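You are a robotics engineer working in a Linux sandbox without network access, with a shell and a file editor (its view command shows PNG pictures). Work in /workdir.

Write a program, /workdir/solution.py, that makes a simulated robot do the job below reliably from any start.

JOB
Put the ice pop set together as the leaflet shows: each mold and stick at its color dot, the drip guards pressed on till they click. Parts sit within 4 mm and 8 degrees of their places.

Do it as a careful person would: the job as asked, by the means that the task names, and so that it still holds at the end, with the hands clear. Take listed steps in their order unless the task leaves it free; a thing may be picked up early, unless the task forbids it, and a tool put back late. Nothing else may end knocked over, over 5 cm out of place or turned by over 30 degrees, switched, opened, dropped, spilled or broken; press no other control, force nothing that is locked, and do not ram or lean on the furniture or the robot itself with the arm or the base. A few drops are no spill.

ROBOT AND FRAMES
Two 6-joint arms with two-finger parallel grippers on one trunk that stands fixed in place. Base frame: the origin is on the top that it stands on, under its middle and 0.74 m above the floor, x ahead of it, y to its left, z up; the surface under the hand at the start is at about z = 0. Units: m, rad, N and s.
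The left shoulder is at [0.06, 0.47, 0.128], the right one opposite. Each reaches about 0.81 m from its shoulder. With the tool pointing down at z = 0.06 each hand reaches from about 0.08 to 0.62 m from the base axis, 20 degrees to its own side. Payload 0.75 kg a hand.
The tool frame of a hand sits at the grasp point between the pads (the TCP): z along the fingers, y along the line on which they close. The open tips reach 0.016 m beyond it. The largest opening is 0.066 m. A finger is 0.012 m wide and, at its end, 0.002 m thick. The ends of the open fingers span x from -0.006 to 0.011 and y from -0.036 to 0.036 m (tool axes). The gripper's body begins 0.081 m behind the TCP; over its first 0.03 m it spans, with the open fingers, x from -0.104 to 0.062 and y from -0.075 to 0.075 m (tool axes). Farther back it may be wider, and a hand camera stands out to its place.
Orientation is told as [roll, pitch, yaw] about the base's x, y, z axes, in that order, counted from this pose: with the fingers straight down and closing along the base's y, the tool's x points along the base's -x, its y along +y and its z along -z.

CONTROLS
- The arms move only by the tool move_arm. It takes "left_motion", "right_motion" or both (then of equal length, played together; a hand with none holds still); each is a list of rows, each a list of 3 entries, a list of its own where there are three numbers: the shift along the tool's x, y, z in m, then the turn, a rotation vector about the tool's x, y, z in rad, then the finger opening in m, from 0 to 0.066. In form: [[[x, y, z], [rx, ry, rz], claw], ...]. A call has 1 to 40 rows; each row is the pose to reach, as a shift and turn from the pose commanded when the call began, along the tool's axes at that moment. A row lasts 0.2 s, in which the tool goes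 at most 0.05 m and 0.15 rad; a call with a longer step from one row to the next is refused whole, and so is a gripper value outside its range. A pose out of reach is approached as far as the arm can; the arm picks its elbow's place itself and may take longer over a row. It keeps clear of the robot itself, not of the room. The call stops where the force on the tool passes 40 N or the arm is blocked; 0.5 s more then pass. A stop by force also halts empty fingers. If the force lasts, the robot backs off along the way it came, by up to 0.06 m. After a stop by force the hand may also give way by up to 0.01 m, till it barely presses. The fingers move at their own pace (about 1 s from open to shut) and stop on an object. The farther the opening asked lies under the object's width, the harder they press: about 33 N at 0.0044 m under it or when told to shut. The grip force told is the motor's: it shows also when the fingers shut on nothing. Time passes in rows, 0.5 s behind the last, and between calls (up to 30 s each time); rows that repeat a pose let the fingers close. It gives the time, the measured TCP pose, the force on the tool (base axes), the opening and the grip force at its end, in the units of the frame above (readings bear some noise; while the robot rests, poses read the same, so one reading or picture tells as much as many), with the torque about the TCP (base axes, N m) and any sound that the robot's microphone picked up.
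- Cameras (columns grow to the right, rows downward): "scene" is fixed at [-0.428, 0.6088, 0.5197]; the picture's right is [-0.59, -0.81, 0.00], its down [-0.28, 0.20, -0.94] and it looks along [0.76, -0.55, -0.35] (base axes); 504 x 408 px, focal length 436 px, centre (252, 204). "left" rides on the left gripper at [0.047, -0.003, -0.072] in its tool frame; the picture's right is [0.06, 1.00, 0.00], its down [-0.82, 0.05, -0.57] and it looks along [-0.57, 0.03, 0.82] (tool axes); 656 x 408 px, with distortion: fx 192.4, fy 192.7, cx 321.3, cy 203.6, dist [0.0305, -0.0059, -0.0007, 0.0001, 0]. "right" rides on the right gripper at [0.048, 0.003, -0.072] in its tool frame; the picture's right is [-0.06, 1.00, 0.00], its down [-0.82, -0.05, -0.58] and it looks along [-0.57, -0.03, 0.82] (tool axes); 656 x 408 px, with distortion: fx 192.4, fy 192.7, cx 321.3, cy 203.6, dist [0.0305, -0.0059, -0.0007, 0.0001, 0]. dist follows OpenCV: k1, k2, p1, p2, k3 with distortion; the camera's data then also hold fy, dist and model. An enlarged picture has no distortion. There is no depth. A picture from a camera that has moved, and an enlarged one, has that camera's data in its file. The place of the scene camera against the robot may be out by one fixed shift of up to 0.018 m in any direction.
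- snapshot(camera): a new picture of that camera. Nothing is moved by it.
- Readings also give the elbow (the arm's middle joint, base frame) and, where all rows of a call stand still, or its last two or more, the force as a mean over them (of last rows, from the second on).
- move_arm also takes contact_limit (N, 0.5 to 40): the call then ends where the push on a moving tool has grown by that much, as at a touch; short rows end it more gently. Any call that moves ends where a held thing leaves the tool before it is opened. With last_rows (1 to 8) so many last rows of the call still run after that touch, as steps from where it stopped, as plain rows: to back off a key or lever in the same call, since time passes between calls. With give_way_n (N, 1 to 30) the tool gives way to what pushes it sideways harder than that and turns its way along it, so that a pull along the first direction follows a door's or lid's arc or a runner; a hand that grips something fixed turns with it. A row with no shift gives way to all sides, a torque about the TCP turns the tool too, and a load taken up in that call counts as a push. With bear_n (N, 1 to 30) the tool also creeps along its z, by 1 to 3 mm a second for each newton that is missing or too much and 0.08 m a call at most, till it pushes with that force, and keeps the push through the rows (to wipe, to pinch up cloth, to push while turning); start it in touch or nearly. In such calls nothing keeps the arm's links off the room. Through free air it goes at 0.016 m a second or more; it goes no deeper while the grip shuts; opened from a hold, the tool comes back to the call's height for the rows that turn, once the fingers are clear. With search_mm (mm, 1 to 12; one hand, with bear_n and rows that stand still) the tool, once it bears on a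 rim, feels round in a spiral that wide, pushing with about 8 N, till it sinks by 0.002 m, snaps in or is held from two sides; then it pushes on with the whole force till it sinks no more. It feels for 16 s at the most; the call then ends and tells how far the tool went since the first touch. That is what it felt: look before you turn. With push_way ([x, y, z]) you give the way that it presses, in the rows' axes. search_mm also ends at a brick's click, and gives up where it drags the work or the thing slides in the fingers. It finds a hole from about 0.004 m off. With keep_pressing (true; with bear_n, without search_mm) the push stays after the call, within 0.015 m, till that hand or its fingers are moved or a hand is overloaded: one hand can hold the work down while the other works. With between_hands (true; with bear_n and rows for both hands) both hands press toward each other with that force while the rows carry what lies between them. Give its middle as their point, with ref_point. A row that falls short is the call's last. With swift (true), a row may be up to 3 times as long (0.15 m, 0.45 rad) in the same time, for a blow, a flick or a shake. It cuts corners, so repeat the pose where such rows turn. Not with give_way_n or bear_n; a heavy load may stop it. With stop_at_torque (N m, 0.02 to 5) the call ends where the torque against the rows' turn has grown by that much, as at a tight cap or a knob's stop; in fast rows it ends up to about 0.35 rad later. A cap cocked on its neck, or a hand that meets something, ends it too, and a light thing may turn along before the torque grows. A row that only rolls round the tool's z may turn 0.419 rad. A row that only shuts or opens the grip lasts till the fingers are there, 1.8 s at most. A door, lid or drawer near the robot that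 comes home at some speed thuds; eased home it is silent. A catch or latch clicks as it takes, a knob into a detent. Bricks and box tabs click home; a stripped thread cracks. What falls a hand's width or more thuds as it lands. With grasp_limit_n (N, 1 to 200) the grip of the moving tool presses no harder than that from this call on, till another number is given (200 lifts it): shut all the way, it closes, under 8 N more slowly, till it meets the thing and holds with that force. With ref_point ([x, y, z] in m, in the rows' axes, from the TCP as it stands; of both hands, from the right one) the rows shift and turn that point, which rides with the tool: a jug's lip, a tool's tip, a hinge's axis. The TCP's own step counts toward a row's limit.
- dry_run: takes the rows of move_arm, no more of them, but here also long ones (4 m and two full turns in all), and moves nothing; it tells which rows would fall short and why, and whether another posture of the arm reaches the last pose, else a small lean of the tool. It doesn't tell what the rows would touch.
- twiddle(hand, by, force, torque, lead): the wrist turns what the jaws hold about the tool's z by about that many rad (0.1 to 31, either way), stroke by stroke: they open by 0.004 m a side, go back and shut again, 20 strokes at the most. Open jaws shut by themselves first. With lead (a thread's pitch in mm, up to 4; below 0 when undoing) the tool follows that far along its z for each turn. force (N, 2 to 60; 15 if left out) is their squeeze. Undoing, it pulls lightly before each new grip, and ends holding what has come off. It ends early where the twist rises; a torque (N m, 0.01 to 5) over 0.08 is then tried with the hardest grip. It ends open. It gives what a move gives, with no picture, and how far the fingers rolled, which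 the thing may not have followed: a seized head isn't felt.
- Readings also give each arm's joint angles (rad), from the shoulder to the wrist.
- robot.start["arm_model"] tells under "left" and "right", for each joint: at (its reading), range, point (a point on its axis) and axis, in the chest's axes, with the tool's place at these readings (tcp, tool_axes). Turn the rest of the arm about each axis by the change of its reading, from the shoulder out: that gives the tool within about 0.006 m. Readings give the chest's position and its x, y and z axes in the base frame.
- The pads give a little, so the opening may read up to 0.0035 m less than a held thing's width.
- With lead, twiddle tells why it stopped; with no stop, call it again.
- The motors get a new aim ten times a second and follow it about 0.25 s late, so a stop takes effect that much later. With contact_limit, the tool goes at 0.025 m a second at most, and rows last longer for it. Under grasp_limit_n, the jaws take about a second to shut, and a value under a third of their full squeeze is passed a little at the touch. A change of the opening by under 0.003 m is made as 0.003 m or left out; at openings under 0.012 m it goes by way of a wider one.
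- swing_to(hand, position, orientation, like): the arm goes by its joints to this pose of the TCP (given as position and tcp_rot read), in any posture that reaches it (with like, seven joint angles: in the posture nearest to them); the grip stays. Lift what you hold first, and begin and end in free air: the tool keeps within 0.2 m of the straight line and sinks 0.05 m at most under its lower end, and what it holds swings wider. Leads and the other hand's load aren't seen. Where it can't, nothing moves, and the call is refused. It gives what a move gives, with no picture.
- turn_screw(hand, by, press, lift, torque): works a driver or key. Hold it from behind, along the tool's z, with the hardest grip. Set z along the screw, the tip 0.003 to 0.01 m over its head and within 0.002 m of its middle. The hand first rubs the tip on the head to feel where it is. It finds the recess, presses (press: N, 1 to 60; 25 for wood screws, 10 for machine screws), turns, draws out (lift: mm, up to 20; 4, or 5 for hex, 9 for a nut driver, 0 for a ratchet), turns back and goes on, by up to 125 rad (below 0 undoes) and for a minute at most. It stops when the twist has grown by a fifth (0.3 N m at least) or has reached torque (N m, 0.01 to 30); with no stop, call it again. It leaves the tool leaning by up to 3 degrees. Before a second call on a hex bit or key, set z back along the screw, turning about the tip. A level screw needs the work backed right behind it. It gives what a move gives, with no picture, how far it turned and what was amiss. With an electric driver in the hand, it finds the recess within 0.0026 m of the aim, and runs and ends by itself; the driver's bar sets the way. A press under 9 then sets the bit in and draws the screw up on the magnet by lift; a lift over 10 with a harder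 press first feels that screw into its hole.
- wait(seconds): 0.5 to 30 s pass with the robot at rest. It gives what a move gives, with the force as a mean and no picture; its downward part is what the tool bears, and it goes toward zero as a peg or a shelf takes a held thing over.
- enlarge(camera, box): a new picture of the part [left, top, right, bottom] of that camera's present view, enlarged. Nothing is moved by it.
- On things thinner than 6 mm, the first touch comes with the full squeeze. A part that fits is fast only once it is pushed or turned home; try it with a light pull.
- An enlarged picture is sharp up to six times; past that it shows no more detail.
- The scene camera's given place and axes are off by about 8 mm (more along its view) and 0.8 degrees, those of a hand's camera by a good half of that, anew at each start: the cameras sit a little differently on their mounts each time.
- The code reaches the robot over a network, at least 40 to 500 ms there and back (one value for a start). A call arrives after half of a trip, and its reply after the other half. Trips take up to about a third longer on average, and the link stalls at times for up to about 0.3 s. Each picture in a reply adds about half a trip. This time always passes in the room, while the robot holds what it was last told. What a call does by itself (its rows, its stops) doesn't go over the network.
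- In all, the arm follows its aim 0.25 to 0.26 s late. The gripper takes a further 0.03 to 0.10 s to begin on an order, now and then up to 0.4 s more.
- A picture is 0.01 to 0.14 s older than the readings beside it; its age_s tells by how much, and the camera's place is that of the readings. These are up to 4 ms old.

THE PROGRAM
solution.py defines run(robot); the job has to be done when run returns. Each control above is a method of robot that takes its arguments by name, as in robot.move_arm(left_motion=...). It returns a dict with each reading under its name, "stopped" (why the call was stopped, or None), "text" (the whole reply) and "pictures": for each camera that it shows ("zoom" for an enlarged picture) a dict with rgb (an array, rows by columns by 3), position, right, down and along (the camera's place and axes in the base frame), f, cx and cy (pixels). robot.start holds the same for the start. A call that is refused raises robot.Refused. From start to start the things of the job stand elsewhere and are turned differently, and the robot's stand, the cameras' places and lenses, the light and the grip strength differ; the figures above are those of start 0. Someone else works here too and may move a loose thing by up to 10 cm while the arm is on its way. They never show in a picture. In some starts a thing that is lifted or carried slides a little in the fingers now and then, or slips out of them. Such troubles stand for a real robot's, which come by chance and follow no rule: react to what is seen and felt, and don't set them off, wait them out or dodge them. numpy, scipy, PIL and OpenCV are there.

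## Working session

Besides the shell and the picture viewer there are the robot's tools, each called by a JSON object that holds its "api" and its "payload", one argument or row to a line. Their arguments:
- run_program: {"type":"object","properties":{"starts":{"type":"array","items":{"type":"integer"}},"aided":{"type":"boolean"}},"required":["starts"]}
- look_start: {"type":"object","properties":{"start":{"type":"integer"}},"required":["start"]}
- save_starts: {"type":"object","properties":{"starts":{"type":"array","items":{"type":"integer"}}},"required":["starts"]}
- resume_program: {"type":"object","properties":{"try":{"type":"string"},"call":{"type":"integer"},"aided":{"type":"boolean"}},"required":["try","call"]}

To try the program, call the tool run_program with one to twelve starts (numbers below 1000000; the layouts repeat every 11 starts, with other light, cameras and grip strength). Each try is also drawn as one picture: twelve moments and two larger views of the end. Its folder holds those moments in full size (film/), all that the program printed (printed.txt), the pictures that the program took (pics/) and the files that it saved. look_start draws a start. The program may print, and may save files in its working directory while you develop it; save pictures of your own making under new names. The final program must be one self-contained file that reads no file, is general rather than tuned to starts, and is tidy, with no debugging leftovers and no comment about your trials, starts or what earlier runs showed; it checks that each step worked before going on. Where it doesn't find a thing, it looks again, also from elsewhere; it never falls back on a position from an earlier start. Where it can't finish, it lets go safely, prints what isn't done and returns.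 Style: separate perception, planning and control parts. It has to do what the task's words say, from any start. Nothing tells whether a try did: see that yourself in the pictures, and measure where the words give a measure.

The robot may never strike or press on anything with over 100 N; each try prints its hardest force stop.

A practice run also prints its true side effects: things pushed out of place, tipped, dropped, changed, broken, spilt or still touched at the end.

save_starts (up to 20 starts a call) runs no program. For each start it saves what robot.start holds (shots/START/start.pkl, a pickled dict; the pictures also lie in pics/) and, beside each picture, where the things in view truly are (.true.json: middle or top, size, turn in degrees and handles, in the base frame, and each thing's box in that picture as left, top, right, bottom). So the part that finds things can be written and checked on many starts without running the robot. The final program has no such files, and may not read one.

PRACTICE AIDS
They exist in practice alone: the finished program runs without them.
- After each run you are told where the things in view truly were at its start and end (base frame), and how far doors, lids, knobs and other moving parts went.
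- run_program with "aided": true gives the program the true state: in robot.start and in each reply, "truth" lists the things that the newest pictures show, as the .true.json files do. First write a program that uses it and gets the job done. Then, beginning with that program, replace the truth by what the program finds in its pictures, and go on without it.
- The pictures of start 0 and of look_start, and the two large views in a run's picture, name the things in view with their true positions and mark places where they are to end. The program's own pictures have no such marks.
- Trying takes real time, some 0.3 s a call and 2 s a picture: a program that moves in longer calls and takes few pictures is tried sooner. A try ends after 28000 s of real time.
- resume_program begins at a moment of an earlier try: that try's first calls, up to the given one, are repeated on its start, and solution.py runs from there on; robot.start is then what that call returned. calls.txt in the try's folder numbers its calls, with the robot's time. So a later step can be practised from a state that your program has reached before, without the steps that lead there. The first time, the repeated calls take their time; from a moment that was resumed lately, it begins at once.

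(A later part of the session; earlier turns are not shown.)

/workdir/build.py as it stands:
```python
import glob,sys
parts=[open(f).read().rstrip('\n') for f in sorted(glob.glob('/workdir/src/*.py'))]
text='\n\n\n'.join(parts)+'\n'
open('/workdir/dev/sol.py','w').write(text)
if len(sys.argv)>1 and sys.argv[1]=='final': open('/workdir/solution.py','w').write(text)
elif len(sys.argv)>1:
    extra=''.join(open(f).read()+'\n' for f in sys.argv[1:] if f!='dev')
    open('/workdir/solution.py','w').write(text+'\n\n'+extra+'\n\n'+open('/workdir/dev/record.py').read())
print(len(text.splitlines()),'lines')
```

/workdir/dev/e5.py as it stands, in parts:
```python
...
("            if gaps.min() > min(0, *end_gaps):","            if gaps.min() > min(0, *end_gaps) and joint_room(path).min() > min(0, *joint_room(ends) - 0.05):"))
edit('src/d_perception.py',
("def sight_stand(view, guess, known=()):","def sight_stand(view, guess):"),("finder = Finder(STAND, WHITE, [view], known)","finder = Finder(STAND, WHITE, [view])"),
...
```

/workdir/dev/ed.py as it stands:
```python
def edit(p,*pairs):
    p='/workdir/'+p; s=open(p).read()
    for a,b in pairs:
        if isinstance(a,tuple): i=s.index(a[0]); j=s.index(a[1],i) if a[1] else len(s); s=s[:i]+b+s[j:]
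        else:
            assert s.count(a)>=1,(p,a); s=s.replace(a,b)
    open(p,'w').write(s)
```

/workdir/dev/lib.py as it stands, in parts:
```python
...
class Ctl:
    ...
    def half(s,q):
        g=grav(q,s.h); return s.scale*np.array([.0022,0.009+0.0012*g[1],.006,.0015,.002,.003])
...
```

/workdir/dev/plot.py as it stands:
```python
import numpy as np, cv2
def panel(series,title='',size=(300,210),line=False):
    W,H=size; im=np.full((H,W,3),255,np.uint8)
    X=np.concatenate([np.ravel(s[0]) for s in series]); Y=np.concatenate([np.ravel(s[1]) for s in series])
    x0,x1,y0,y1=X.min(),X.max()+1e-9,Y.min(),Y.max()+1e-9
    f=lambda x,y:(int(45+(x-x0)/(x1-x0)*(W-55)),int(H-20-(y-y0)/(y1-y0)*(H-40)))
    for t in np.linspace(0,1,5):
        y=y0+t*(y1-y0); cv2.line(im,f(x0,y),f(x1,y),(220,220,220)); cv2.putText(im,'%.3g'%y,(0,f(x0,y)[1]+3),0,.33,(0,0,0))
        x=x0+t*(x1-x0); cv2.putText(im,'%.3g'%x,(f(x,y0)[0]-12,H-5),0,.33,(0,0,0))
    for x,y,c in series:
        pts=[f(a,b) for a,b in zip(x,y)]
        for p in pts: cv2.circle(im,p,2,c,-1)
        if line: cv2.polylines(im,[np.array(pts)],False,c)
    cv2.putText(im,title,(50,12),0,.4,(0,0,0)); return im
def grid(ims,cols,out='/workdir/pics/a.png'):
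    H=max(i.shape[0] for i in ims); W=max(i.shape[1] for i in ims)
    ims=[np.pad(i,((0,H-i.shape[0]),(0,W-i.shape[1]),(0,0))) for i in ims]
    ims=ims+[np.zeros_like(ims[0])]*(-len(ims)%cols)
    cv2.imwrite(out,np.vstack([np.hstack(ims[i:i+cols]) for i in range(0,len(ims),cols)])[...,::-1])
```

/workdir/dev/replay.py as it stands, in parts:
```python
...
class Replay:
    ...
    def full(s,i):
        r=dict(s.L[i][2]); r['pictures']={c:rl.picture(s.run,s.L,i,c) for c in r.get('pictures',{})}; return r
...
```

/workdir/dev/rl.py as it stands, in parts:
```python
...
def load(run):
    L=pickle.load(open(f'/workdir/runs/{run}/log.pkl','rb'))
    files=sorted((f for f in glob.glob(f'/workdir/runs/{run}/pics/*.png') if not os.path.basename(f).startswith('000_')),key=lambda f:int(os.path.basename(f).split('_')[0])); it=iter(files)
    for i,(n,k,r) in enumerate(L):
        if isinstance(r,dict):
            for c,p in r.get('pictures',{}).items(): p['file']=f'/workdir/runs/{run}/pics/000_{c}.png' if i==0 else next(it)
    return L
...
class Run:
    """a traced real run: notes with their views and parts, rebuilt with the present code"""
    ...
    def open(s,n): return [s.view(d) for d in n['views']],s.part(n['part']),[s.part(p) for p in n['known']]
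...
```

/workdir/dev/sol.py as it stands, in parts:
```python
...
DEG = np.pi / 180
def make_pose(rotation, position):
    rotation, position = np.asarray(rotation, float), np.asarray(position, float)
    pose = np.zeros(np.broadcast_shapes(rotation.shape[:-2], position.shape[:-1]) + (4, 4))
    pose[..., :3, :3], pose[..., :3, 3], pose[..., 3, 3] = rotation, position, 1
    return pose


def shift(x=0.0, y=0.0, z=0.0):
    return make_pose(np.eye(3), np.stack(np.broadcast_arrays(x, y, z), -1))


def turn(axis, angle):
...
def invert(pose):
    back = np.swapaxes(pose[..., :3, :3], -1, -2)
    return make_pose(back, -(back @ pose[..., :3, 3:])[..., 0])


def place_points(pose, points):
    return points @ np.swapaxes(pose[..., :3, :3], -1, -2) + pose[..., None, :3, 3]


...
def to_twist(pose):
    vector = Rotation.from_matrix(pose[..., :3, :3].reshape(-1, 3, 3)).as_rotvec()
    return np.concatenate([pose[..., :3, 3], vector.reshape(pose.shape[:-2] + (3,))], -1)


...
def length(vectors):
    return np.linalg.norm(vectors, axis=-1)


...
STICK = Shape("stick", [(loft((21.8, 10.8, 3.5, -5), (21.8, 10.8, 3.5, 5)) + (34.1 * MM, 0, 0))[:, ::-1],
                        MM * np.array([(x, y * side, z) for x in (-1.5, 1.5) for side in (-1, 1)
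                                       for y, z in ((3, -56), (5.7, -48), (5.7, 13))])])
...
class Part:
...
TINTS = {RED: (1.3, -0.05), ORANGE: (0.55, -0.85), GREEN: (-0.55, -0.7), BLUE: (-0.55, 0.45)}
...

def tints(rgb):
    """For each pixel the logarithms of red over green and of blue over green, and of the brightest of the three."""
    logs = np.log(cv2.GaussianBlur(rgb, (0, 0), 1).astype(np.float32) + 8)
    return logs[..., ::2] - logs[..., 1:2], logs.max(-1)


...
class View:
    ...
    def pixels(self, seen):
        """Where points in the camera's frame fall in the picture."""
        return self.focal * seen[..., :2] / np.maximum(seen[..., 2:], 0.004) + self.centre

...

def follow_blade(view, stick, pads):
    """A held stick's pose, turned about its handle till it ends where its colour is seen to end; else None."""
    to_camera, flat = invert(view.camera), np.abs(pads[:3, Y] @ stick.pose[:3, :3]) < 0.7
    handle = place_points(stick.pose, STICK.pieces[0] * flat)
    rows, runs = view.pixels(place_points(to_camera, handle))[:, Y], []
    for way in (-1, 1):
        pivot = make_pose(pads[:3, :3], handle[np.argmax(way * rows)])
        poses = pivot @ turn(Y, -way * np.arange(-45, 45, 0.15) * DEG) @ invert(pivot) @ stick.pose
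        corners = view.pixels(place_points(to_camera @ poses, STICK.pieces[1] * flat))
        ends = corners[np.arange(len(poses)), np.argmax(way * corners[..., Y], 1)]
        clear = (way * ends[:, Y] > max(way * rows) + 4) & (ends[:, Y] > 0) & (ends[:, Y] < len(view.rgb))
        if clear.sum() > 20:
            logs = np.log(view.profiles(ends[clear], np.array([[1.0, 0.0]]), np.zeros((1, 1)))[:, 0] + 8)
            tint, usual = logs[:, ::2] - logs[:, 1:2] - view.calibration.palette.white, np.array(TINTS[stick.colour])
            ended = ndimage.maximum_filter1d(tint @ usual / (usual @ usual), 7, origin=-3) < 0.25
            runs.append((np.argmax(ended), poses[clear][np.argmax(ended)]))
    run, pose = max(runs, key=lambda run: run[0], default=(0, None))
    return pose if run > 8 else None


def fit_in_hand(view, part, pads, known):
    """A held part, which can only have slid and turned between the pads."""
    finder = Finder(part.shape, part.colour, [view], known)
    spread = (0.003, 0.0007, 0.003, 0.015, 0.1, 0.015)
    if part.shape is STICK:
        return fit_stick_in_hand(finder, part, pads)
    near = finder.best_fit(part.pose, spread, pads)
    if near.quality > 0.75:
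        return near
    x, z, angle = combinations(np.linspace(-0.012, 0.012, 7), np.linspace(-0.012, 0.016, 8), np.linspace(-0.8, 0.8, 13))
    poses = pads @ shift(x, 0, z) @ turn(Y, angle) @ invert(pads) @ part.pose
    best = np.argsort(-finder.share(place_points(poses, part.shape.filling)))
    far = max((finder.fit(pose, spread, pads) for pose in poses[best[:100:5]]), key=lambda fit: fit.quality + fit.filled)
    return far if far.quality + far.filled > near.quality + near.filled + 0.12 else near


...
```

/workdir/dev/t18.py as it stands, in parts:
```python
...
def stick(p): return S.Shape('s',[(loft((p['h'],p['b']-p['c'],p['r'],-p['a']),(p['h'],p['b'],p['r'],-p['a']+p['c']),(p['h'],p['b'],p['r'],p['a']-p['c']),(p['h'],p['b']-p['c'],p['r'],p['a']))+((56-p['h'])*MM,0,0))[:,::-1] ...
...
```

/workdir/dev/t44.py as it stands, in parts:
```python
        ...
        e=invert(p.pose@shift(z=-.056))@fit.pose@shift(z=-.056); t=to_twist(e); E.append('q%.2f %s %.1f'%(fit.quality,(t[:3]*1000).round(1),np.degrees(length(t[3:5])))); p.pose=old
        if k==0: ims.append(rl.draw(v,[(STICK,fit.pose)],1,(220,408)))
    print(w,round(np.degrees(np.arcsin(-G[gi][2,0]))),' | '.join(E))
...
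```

View /workdir/pics/a.png

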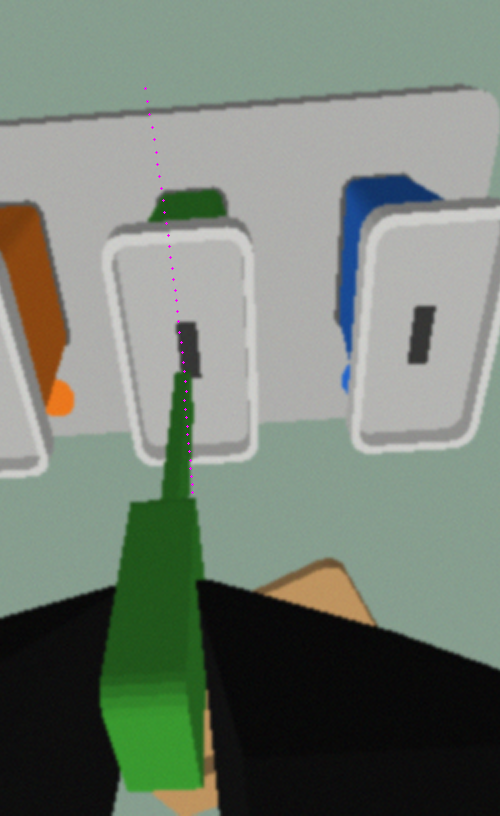

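```bash
cd /workdir/dev; export OMP_NUM_THREADS=1 OPENBLAS_NUM_THREADS=1; python t44.py > out/t44_old.txt 2>&1; python - <<'EOF'
from ed import edit
edit('src/d_perception.py',(('def follow_blade(view, stick, pads):','def fit_in_hand(view, part, pads, known):'),'''def follow_blade(view, stick, pads):
    """A held stick's pose, turned about its handle till it ends where its colour is seen to end; else None."""
    to_camera, flat = invert(view.camera), np.abs(pads[:3, Y] @ stick.pose[:3, :3]) < 0.7
    handle = place_points(stick.pose, STICK.pieces[0] * flat)
    rows, runs = view.pixels(place_points(to_camera, handle))[:, Y], []
    usual = np.array(TINTS[stick.colour])
    coloured = (tints(view.rgb, 0.5)[0] - view.calibration.palette.white) @ usual > 0.25 * usual @ usual
    for way in (-1, 1):
        pivot = make_pose(pads[:3, :3], handle[np.argmax(way * rows)])
        poses = pivot @ turn(Y, np.arange(-45, 45, 0.15) * DEG) @ invert(pivot) @ stick.pose
        blade = STICK.pieces[1] * flat
        tips = blade[np.argmax(way * view.pixels(place_points(to_camera @ poses, blade))[..., Y], 1)]
        roots = np.column_stack([tips[:, :2], np.full(len(tips), blade[:, Z].max())])
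        line = view.pixels(place_points(to_camera @ poses, np.linspace(roots, tips, 80, axis=1)))
        clear = (way * line[..., Y] > max(way * rows) + 4) & ((line > 0) & (line < np.array(coloured.shape[::-1]) - 1)).all(-1)
        column, row = np.moveaxis(np.where(clear[..., None], line.round(), 0).astype(int), -1, 0)
        reaches = (np.where(coloured[row, column], 1, -2) * clear * length(np.gradient(line, axis=1))).sum(1)
        runs.append((reaches.max(), poses[np.argmax(reaches)]))
    run, pose = max(runs, key=lambda run: run[0])
    return pose if run > 5 else None


'''),
('def tints(rgb):','def tints(rgb, blur=1.0):'),('cv2.GaussianBlur(rgb, (0, 0), 1)','cv2.GaussianBlur(rgb, (0, 0), blur)'))
EOF
cat ed.py; cd ..; python build.py; cd dev; python t44.py > out/t44_new.txt 2>&1; paste -d'\n' out/t44_old.txt out/t44_new.txt | cut -c1-230
python - <<'EOF'
import sol as S,numpy as np,pickle
from sol import *
view,pose,colour,pads=pickle.load(open('fb.pkl','rb')); stick=Part(STICK,colour,pose)
f=fit_in_hand(view,stick,pads,[]); print(f.quality,to_twist(invert(pose)@f.pose))
EOF
```

```text
def edit(p,*pairs):
    p='/workdir/'+p; s=open(p).read()
    for a,b in pairs:
        if isinstance(a,tuple): i=s.index(a[0]); j=s.index(a[1],i) if a[1] else len(s); s=s[:i]+b+s[j:]
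        else:
            assert s.count(a)>=1,(p,a); s=s.replace(a,b)
    open(p,'w').write(s)
2122 lines
0.01 12 q0.84 [-0.  -0.1 -0.9] 0.6 | q0.87 [ 0.   0.  -0.9] 0.6 | q0.84 [ 0.   0.1 -1. ] 0.5 | q0.87 [ 0.   0.3 -0.8] 0.4 | q0.86 [-0.   0.  -0.8] 0.6 | q0.88 [-0.   0.  -0.8] 0.6
0.01 12 q0.87 [-0.   0.1 -0.9] 0.5 | q0.88 [ 0.   0.2 -0.8] 0.4 | q0.89 [ 0.   0.2 -0.8] 0.3 | q0.87 [ 0.   0.4 -0.8] 0.3 | q0.89 [-0.   0.2 -0.8] 0.4 | q0.88 [-0.   0.  -0.8] 0.5
0.01 20 q0.87 [ 0.1 -0.5 -0.7] 1.0 | q0.86 [ 0.   0.2 -0.4] 0.2 | q0.86 [ 0.1 -0.  -0.6] 0.6 | q0.87 [ 0.  -0.  -0.5] 0.5 | q0.86 [-0.  -0.2 -0.3] 0.5 | q0.90 [-0.   0.4 -0.5] 0.2
0.01 20 q0.88 [ 0.1  0.4 -0.5] 0.2 | q0.86 [ 0.   0.3 -0.4] 0.1 | q0.88 [ 0.1  0.1 -0.6] 0.5 | q0.87 [ 0.   0.  -0.5] 0.5 | q0.87 [-0.  -0.1 -0.3] 0.4 | q0.90 [-0.   0.5 -0.4] 0.2
0.01 30 q0.88 [ 0.   0.1 -0.2] 0.2 | q0.87 [-0.  -0.4 -0.3] 0.7 | q0.90 [-0.   0.2 -0.4] 0.4 | q0.87 [0.  0.2 0. ] 0.1 | q0.89 [ 0.  -0.1 -0.1] 0.4 | q0.90 [-0.  -0.  -0.2] 0.3
0.01 30 q0.88 [ 0.   0.2 -0.2] 0.2 | q0.88 [-0.   0.3 -0.3] 0.1 | q0.91 [-0.   0.3 -0.4] 0.3 | q0.87 [0.  0.2 0. ] 0.1 | q0.90 [ 0.  -0.  -0.1] 0.3 | q0.90 [-0.   0.1 -0.2] 0.2
0.01 -53 q0.86 [-0.   1.  -1.8] 1.3 | q0.86 [ 0.   0.1 -1.5] 0.5 | q0.87 [-0.1  0.9 -1.9] 1.2 | q0.75 [-0.   0.3 -1.8] 0.8 | q0.79 [ 0.3  0.1 -1.4] 0.5 | q0.80 [-0.1  0.1 -1.4] 0.5
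0.01 -53 q0.88 [-0.   0.4 -1.4] 0.8 | q0.51 [ -0.3 -97.   43.3] 65.9 | q0.88 [-0.1  0.4 -1.6] 0.8 | q0.29 [  -0.2 -108.5   71.7] 87.9 | q0.00 [0.7 8.9 1.7] 6.8 | q0.49 [ -0.8 -96.6  40.3] 61.4
0.01 -58 q0.85 [-0.1  0.5 -1.5] 1.1 | q0.85 [ 0.   0.5 -1.2] 0.8 | q0.82 [-0.   0.8 -1.5] 1.1 | q0.79 [-0.   0.5 -1.4] 0.9 | q0.85 [-0.1  0.9 -1.3] 1.2 | q0.00 [ 0.3 12.8 -1.5] 5.0
0.01 -58 q0.89 [-0.1 -0.1 -1.1] 0.5 | q0.88 [ 0.   0.1 -1. ] 0.5 | q0.86 [ 0.   0.3 -1.2] 0.6 | q0.81 [-0.   0.4 -1.1] 0.8 | q0.89 [-0.   0.4 -1. ] 0.8 | q0.00 [ 0.3 12.8 -1.5] 5.0
0.01 12 q0.84 [ 0.  -0.1 -1.3] 0.7 | q0.85 [-0.   0.  -0.9] 0.5 | q0.88 [ 0.  -0.1 -1.1] 0.7 | q0.89 [-0.   0.1 -0.8] 0.4 | q0.82 [-0.1  2.8 -7.2] 5.1 | q0.88 [ 0.   0.2 -1. ] 0.5
0.01 12 q0.88 [ 0.   0.1 -1.1] 0.6 | q0.86 [-0.   0.  -0.9] 0.5 | q0.89 [ 0.   0.1 -1. ] 0.5 | q0.89 [-0.   0.2 -0.8] 0.3 | q0.91 [ 0.   0.5 -0.9] 0.3 | q0.89 [ 0.   0.3 -0.9] 0.4
0.01 20 q0.85 [ 0.1 -0.  -0.6] 0.6 | q0.86 [ 0.   0.5 -0.5] 0.1 | q0.88 [-0.   0.2 -0.5] 0.2 | q0.86 [ 0.   0.2 -0.2] 0.1 | q0.86 [-0.  -0.2 -0.4] 0.4 | q0.87 [-0.   0.4 -0.9] 0.2
0.01 20 q0.86 [ 0.1  0.1 -0.7] 0.6 | q0.87 [ 0.   0.6 -0.5] 0.0 | q0.88 [-0.   0.3 -0.4] 0.1 | q0.86 [ 0.   0.2 -0.2] 0.1 | q0.86 [-0.  -0.1 -0.3] 0.4 | q0.87 [-0.   0.5 -0.8] 0.1
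0.01 30 q0.88 [ 0.   0.1 -0.4] 0.4 | q0.88 [-0.   0.3 -0.4] 0.2 | q0.90 [-0.   0.2 -0.4] 0.4 | q0.88 [ 0.   0.3 -0.1] 0.1 | q0.90 [ 0.  -0.1 -0.2] 0.5 | q0.89 [ 0.   0.4 -0.5] 0.1
0.01 30 q0.89 [ 0.   0.1 -0.3] 0.4 | q0.88 [-0.   0.3 -0.4] 0.2 | q0.90 [-0.   0.3 -0.4] 0.3 | q0.88 [ 0.   0.4 -0.1] 0.1 | q0.90 [ 0.  -0.1 -0.1] 0.4 | q0.89 [ 0.   0.5 -0.4] 0.0
0.0216 12 q0.88 [ 0.3  0.  -0.9] 0.4 | q0.90 [ 0.6 -0.  -0.9] 0.1 | q0.90 [ 0.6  0.  -0.9] 0.2 | q0.90 [ 0.6 -0.1 -0.8] 0.1 | q0.88 [ 0.5 -0.  -0.8] 0.4 | q0.90 [ 0.6  0.1 -0.8] 0.2
0.0216 12 q0.89 [ 0.3  0.  -0.9] 0.4 | q0.90 [ 0.7 -0.  -0.8] 0.1 | q0.90 [ 0.6  0.  -0.8] 0.1 | q0.90 [ 0.6 -0.1 -0.7] 0.1 | q0.88 [ 0.6 -0.  -0.7] 0.3 | q0.90 [ 0.6  0.1 -0.8] 0.2
0.0216 20 q0.90 [ 0.3  0.  -0.8] 0.5 | q0.93 [ 0.6 -0.  -0.9] 0.3 | q0.93 [ 0.6  0.  -0.8] 0.3 | q0.91 [ 0.6 -0.  -0.9] 0.3 | q0.92 [ 0.5 -0.  -0.9] 0.3 | q0.75 [  4.9  -0.1 -10.3] 5.6
0.0216 20 q0.90 [ 0.4  0.  -0.7] 0.5 | q0.93 [ 0.7 -0.  -0.8] 0.3 | q0.93 [ 0.6  0.  -0.8] 0.2 | q0.91 [ 0.6 -0.  -0.9] 0.3 | q0.92 [ 0.6 -0.  -0.8] 0.2 | q0.77 [  5.4  -0.1 -11.1] 5.5
0.0216 30 q0.92 [ 0.5 -0.  -0.6] 0.4 | q0.91 [ 0.3 -0.  -0.6] 0.5 | q0.93 [ 0.5 -0.1 -0.6] 0.4 | q0.91 [ 0.6  0.  -0.7] 0.5 | q0.91 [ 0.4  0.  -0.3] 0.4 | q0.92 [ 0.5 -0.  -0.6] 0.4
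0.0216 30 q0.92 [ 0.6 -0.  -0.6] 0.3 | q0.91 [ 0.3 -0.  -0.5] 0.5 | q0.93 [ 0.5 -0.1 -0.6] 0.4 | q0.91 [ 0.6  0.  -0.7] 0.4 | q0.91 [ 0.4  0.  -0.3] 0.3 | q0.92 [ 0.6 -0.  -0.5] 0.3
0.0216 -53 q0.84 [-0.2 -0.  -2.1] 0.6 | q0.88 [-0.5 -0.  -1.3] 0.1 | q0.82 [-0.  -0.  -2.1] 0.6 | q0.85 [-0.4 -0.  -1.2] 0.1 | q0.88 [-0.  -0.  -1.5] 0.5 | q0.58 [0.7 0.1 3.2] 8.4
0.0216 -53 q0.87 [-0.3 -0.  -1.9] 0.4 | q0.88 [-0.6 -0.  -1.1] 0.0 | q0.85 [-0.1 -0.  -1.9] 0.5 | q0.88 [-0.4 -0.  -1.1] 0.1 | q0.90 [-0.2 -0.  -1.3] 0.4 | q0.57 [0.7 0.1 3.5] 8.3
0.0216 -58 q0.88 [-0.1 -0.1 -1.8] 0.7 | q0.90 [-0.4  0.  -1.1] 0.2 | q0.87 [-0.5 -0.  -1.1] 0.1 | q0.89 [-0.5  0.  -1.2] 0.3 | q0.80 [ 0.7 -0.  -2.5] 1.6 | q0.90 [-0.3 -0.  -1.7] 0.5
0.0216 -58 q0.89 [-0.2 -0.1 -1.7] 0.6 | q0.90 [-0.4  0.  -1.1] 0.2 | q0.88 [-0.6 -0.  -0.9] 0.0 | q0.90 [-0.6  0.  -1.1] 0.2 | q0.89 [-0.2  0.1 -1.3] 0.4 | q0.92 [-0.3 -0.  -1.6] 0.5
0.0216 12 q0.89 [ 0.5  0.  -1.1] 0.3 | q0.92 [ 0.7 -0.  -1. ] 0.2 | q0.89 [ 0.5 -0.  -1.1] 0.3 | q0.90 [ 0.7 -0.  -1.1] 0.2 | q0.88 [ 0.5  0.  -1.3] 0.3 | q0.91 [ 0.7 -0.  -1.3] 0.2
0.0216 12 q0.89 [ 0.6  0.  -1. ] 0.2 | q0.92 [ 0.7 -0.  -1. ] 0.2 | q0.90 [ 0.6 -0.  -1. ] 0.2 | q0.90 [ 0.7 -0.  -1. ] 0.1 | q0.90 [ 0.6  0.  -1.2] 0.1 | q0.91 [ 0.7 -0.  -1.2] 0.2
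0.0216 20 q0.91 [ 0.6 -0.  -1. ] 0.3 | q0.91 [ 0.7 -0.  -1. ] 0.4 | q0.93 [ 0.5 -0.1 -0.8] 0.4 | q0.90 [ 0.4 -0.  -1. ] 0.6 | q0.87 [ 0.6  0.2 -1.1] 0.5 | q0.91 [ 0.4 -0.  -1. ] 0.6
0.0216 20 q0.92 [ 0.6 -0.  -1. ] 0.3 | q0.91 [ 0.7 -0.  -1. ] 0.4 | q0.93 [ 0.5 -0.1 -0.8] 0.3 | q0.90 [ 0.4 -0.  -0.9] 0.5 | q0.87 [ 0.7  0.2 -1.1] 0.4 | q0.92 [ 0.5 -0.  -1. ] 0.6
0.0216 30 q0.91 [ 0.5  0.  -0.6] 0.3 | q0.93 [ 0.6 -0.  -0.7] 0.3 | q0.91 [ 0.5 -0.  -0.7] 0.4 | q0.93 [ 0.6  0.  -0.7] 0.4 | q0.91 [ 0.3  0.  -0.6] 0.6 | q0.93 [ 0.6 -0.  -0.7] 0.5
0.0216 30 q0.91 [ 0.5  0.  -0.6] 0.2 | q0.92 [ 0.6 -0.  -0.7] 0.3 | q0.91 [ 0.6 -0.  -0.6] 0.3 | q0.93 [ 0.6  0.  -0.7] 0.4 | q0.91 [ 0.4  0.  -0.6] 0.5 | q0.93 [ 0.6 -0.  -0.7] 0.4
0.9182328427124351 [-4.02271383e-05 -1.06207607e-04  2.23099491e-04 -1.04170552e-02
 -1.22781875e-04 -7.76507966e-03]
```

```bash
cd /workdir/dev; export OMP_NUM_THREADS=1 OPENBLAS_NUM_THREADS=1; sed -e 's/if k==0: ims.append(rl.draw(v,\[(STICK,fit.pose)\],1,(220,408)))/if length(t[:3])>.004: ims.append(rl.draw(v,[(STICK,fit.pose)],1)[:,200:460])/' t44.py > t44b.py; python t44b.py >/dev/null
```

```text
(no output)
```

View /workdir/pics/a.png

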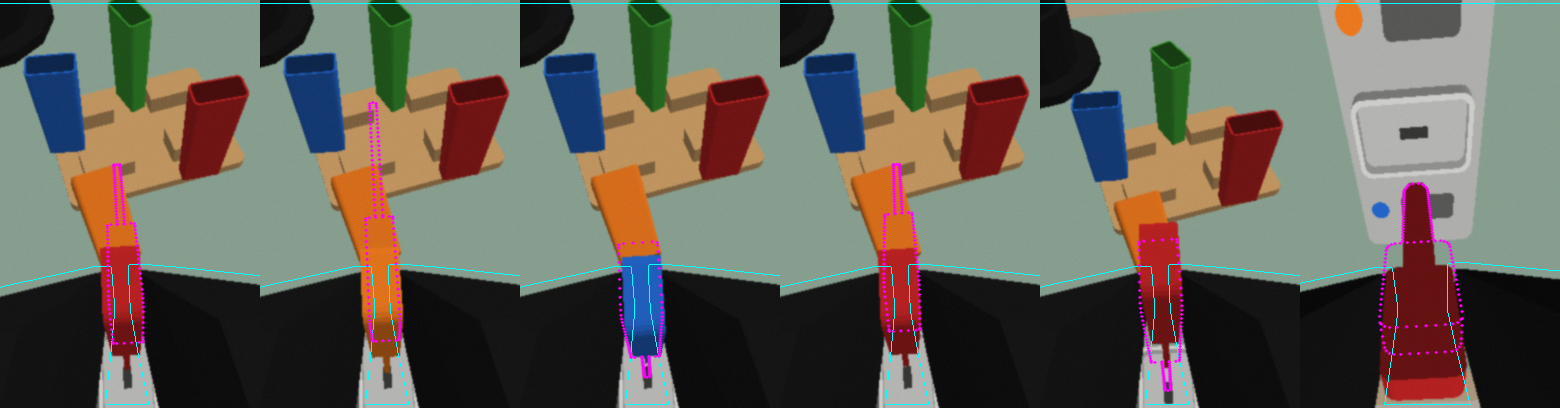

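```bash
cd /workdir/dev; export OMP_NUM_THREADS=1 OPENBLAS_NUM_THREADS=1; python - <<'EOF'
from ed import edit
edit('src/d_perception.py',(('def follow_blade(view, stick, pads):','def fit_in_hand(view, part, pads, known):'),'''def follow_blade(view, stick, pads):
    """A held stick's pose, turned about its handle till it ends where its colour is seen to end; else None."""
    to_camera, flat = invert(view.camera), np.abs(pads[:3, Y] @ stick.pose[:3, :3]) < 0.7
    handle, blade = place_points(stick.pose, STICK.pieces[0] * flat), STICK.pieces[1] * flat
    rows = view.pixels(place_points(to_camera, handle))[:, Y]
    way = np.sign(view.pixels((to_camera @ stick.pose @ shift(z=-STICK.half[Z]))[:3, 3])[Y] - rows.mean())
    pivot = make_pose(pads[:3, :3], handle[np.argmax(way * rows)])
    poses = pivot @ turn(Y, np.arange(-45, 45, 0.15) * DEG) @ invert(pivot) @ stick.pose
    tips = blade[np.argmax(way * view.pixels(place_points(to_camera @ poses, blade))[..., Y] - 1e4 * (blade[:, Z] > 0), 1)]
    line = view.pixels(place_points(to_camera @ poses, np.linspace(tips * (1, 1, 0) + (0, 0, 0.013), tips, 80, axis=1)))
    clear = (way * line[..., Y] > max(way * rows) + 3) & ((line > 0) & (line < np.array(view.free.shape[::-1]) - 1)).all(-1)
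    column, row = np.moveaxis(np.where(clear[..., None], line.round(), 0).astype(int), -1, 0)
    usual = np.array(TINTS[stick.colour])
    coloured = (tints(view.rgb, 0.5)[0] - view.calibration.palette.white) @ usual > 0.25 * usual @ usual
    reaches = (np.where(coloured[row, column], 1, -2) * clear * length(np.gradient(line, axis=1))).sum(1)
    return poses[np.argmax(reaches)] if reaches.max() > 5 else None


'''))
EOF
cd ..; python build.py; cd dev; python t44.py | cut -c1-230; python - <<'EOF'
import rl,sol as S,numpy as np
from sol import *
R=rl.Run('021')
for n in R.notes:
    if n['kind']=='hand' and n['part'][0]=='stick':
        v,p,k=R.open(n); f=fit_in_hand(v[0],p,n['pads'],k); print(n['call'],f.quality,to_twist(invert(p.pose)@f.pose)*np.r_[[1000]*3,[57.3]*3])
EOF
```

```text
2118 lines
0.01 12 q0.87 [-0.   0.1 -0.9] 0.5 | q0.88 [ 0.   0.2 -0.8] 0.4 | q0.89 [ 0.   0.2 -0.8] 0.3 | q0.87 [ 0.   0.4 -0.8] 0.3 | q0.89 [-0.   0.2 -0.8] 0.4 | q0.88 [-0.   0.  -0.8] 0.5
0.01 20 q0.88 [ 0.1  0.4 -0.5] 0.2 | q0.86 [ 0.   0.3 -0.4] 0.1 | q0.88 [ 0.1  0.1 -0.6] 0.5 | q0.87 [ 0.   0.  -0.5] 0.5 | q0.87 [-0.  -0.1 -0.3] 0.4 | q0.90 [-0.   0.5 -0.4] 0.2
0.01 30 q0.88 [ 0.   0.2 -0.2] 0.2 | q0.88 [-0.   0.3 -0.3] 0.1 | q0.91 [-0.   0.3 -0.4] 0.3 | q0.87 [0.  0.2 0. ] 0.1 | q0.90 [ 0.  -0.  -0.1] 0.3 | q0.90 [-0.   0.1 -0.2] 0.2
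0.01 -53 q0.88 [-0.   0.4 -1.4] 0.8 | q0.87 [ 0.  -0.  -1.3] 0.4 | q0.88 [-0.1  0.4 -1.6] 0.8 | q0.78 [ 0.   0.  -1.5] 0.5 | q0.00 [0.7 8.9 1.7] 6.8 | q0.84 [-0.1 -0.  -1.2] 0.3
0.01 -58 q0.89 [-0.1 -0.1 -1.1] 0.5 | q0.88 [ 0.   0.1 -1. ] 0.5 | q0.86 [ 0.   0.3 -1.2] 0.6 | q0.81 [-0.   0.4 -1.1] 0.8 | q0.89 [-0.   0.4 -1. ] 0.8 | q0.00 [ 0.3 12.8 -1.5] 5.0
0.01 12 q0.88 [ 0.   0.1 -1.1] 0.6 | q0.86 [-0.   0.  -0.9] 0.5 | q0.89 [ 0.   0.1 -1. ] 0.5 | q0.89 [-0.   0.2 -0.8] 0.3 | q0.91 [ 0.   0.5 -0.9] 0.3 | q0.89 [ 0.   0.3 -0.9] 0.4
0.01 20 q0.86 [ 0.1  0.1 -0.7] 0.6 | q0.87 [ 0.   0.6 -0.5] 0.0 | q0.88 [-0.   0.3 -0.4] 0.1 | q0.86 [ 0.   0.2 -0.2] 0.1 | q0.86 [-0.  -0.1 -0.3] 0.4 | q0.87 [-0.   0.5 -0.8] 0.1
0.01 30 q0.89 [ 0.   0.1 -0.3] 0.4 | q0.88 [-0.   0.3 -0.4] 0.2 | q0.90 [-0.   0.3 -0.4] 0.3 | q0.88 [ 0.   0.4 -0.1] 0.1 | q0.90 [ 0.  -0.1 -0.1] 0.4 | q0.89 [ 0.   0.5 -0.4] 0.0
0.0216 12 q0.89 [ 0.3  0.  -0.9] 0.4 | q0.90 [ 0.7 -0.  -0.8] 0.1 | q0.90 [ 0.6  0.  -0.8] 0.1 | q0.90 [ 0.6 -0.1 -0.7] 0.1 | q0.88 [ 0.6 -0.  -0.7] 0.3 | q0.90 [ 0.6  0.1 -0.8] 0.2
0.0216 20 q0.90 [ 0.4  0.  -0.7] 0.5 | q0.93 [ 0.7 -0.  -0.8] 0.3 | q0.93 [ 0.6  0.  -0.8] 0.2 | q0.91 [ 0.6 -0.  -0.9] 0.3 | q0.92 [ 0.6 -0.  -0.8] 0.2 | q0.77 [  5.4  -0.1 -11.1] 5.5
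0.0216 30 q0.92 [ 0.6 -0.  -0.6] 0.3 | q0.91 [ 0.3 -0.  -0.5] 0.5 | q0.93 [ 0.5 -0.1 -0.6] 0.4 | q0.91 [ 0.6  0.  -0.7] 0.4 | q0.91 [ 0.4  0.  -0.3] 0.3 | q0.92 [ 0.6 -0.  -0.5] 0.3
0.0216 -53 q0.87 [-0.3 -0.  -1.9] 0.4 | q0.88 [-0.6 -0.  -1.1] 0.0 | q0.85 [-0.1 -0.  -1.9] 0.5 | q0.88 [-0.4 -0.  -1.1] 0.1 | q0.90 [-0.2 -0.  -1.3] 0.4 | q0.57 [0.7 0.1 3.5] 8.3
0.0216 -58 q0.89 [-0.2 -0.1 -1.7] 0.6 | q0.90 [-0.4  0.  -1.1] 0.2 | q0.88 [-0.6 -0.  -0.9] 0.0 | q0.90 [-0.6  0.  -1.1] 0.2 | q0.88 [-0.2  0.1 -1.5] 0.5 | q0.92 [-0.3 -0.  -1.6] 0.5
0.0216 12 q0.89 [ 0.6  0.  -1. ] 0.2 | q0.92 [ 0.7 -0.  -1. ] 0.2 | q0.90 [ 0.6 -0.  -1. ] 0.2 | q0.90 [ 0.7 -0.  -1. ] 0.1 | q0.90 [ 0.6  0.  -1.2] 0.1 | q0.91 [ 0.7 -0.  -1.2] 0.2
0.0216 20 q0.92 [ 0.6 -0.  -1. ] 0.3 | q0.91 [ 0.7 -0.  -1. ] 0.4 | q0.93 [ 0.5 -0.1 -0.8] 0.3 | q0.90 [ 0.4 -0.  -0.9] 0.5 | q0.87 [ 0.7  0.2 -1.1] 0.4 | q0.92 [ 0.5 -0.  -1. ] 0.6
0.0216 30 q0.91 [ 0.5  0.  -0.6] 0.2 | q0.92 [ 0.6 -0.  -0.7] 0.3 | q0.91 [ 0.6 -0.  -0.6] 0.3 | q0.93 [ 0.6  0.  -0.7] 0.4 | q0.91 [ 0.4  0.  -0.6] 0.5 | q0.93 [ 0.6 -0.  -0.7] 0.4
338 0.8560144070385487 [ 0.503 -1.43  -0.29   2.804 -0.961 -0.571]
349 0.8522531188967352 [-0.899 19.713  5.807 75.445  0.412 -0.16 ]
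```

```bash
cd /workdir; cat dev/record.py; cat build.py; ls runs/021_start4 | head -20; du -sh runs/021_start4; df -h /workdir | tail -1; free -m
```

```text
import pickle as _pickle, time as _time, traceback as _tb
class _Recorder:
    def __init__(s,robot):
        s._r=robot; s.start=robot.start; s.Refused=robot.Refused; s.log=[('start',{},s._strip(robot.start))]; s.t0=_time.time(); s.spent=0; s.truth=robot.start.get('truth'); s.notes=[]
    def _strip(s,r):
        r=dict(r); r['pictures']={c:{k:v for k,v in p.items() if k!='rgb'} for c,p in r.get('pictures',{}).items()}; return r
    def __getattr__(s,name):
        def call(**k):
            t=_time.time()
            try: r=getattr(s._r,name)(**k)
            except s.Refused as e:
                s.log.append((name,k,str(e))); raise
            finally: s.spent+=_time.time()-t
            s.log.append((name,k,s._strip(r)))
            if r.get('truth'): s.truth=r['truth']
            return r
        return call
_run=run
def run(robot):
    global REC
    REC=rec=_Recorder(robot)
    try: _run(rec)
    finally:
        _pickle.dump(rec.log,open('log.pkl','wb'))
        if rec.notes: _pickle.dump(rec.notes,open('notes.pkl','wb'))
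        print('calls',len(rec.log),'real %.0f s'%(_time.time()-rec.t0),'in calls %.0f s'%rec.spent)
import glob,sys
parts=[open(f).read().rstrip('\n') for f in sorted(glob.glob('/workdir/src/*.py'))]
text='\n\n\n'.join(parts)+'\n'
open('/workdir/dev/sol.py','w').write(text)
if len(sys.argv)>1 and sys.argv[1]=='final': open('/workdir/solution.py','w').write(text)
elif len(sys.argv)>1:
    extra=''.join(open(f).read()+'\n' for f in sys.argv[1:] if f!='dev')
    open('/workdir/solution.py','w').write(text+'\n\n'+extra+'\n\n'+open('/workdir/dev/record.py').read())
print(len(text.splitlines()),'lines')
calls.txt
film
film.png
log.pkl
notes.pkl
pics
printed.txt
solution.py
46M	runs/021_start4
/dev/vda        252G  2.2G   80G   3% /
               total        used        free      shared  buff/cache   available
Mem:            3984         320        3536          13         348        3664
Swap:              0           0           0
```

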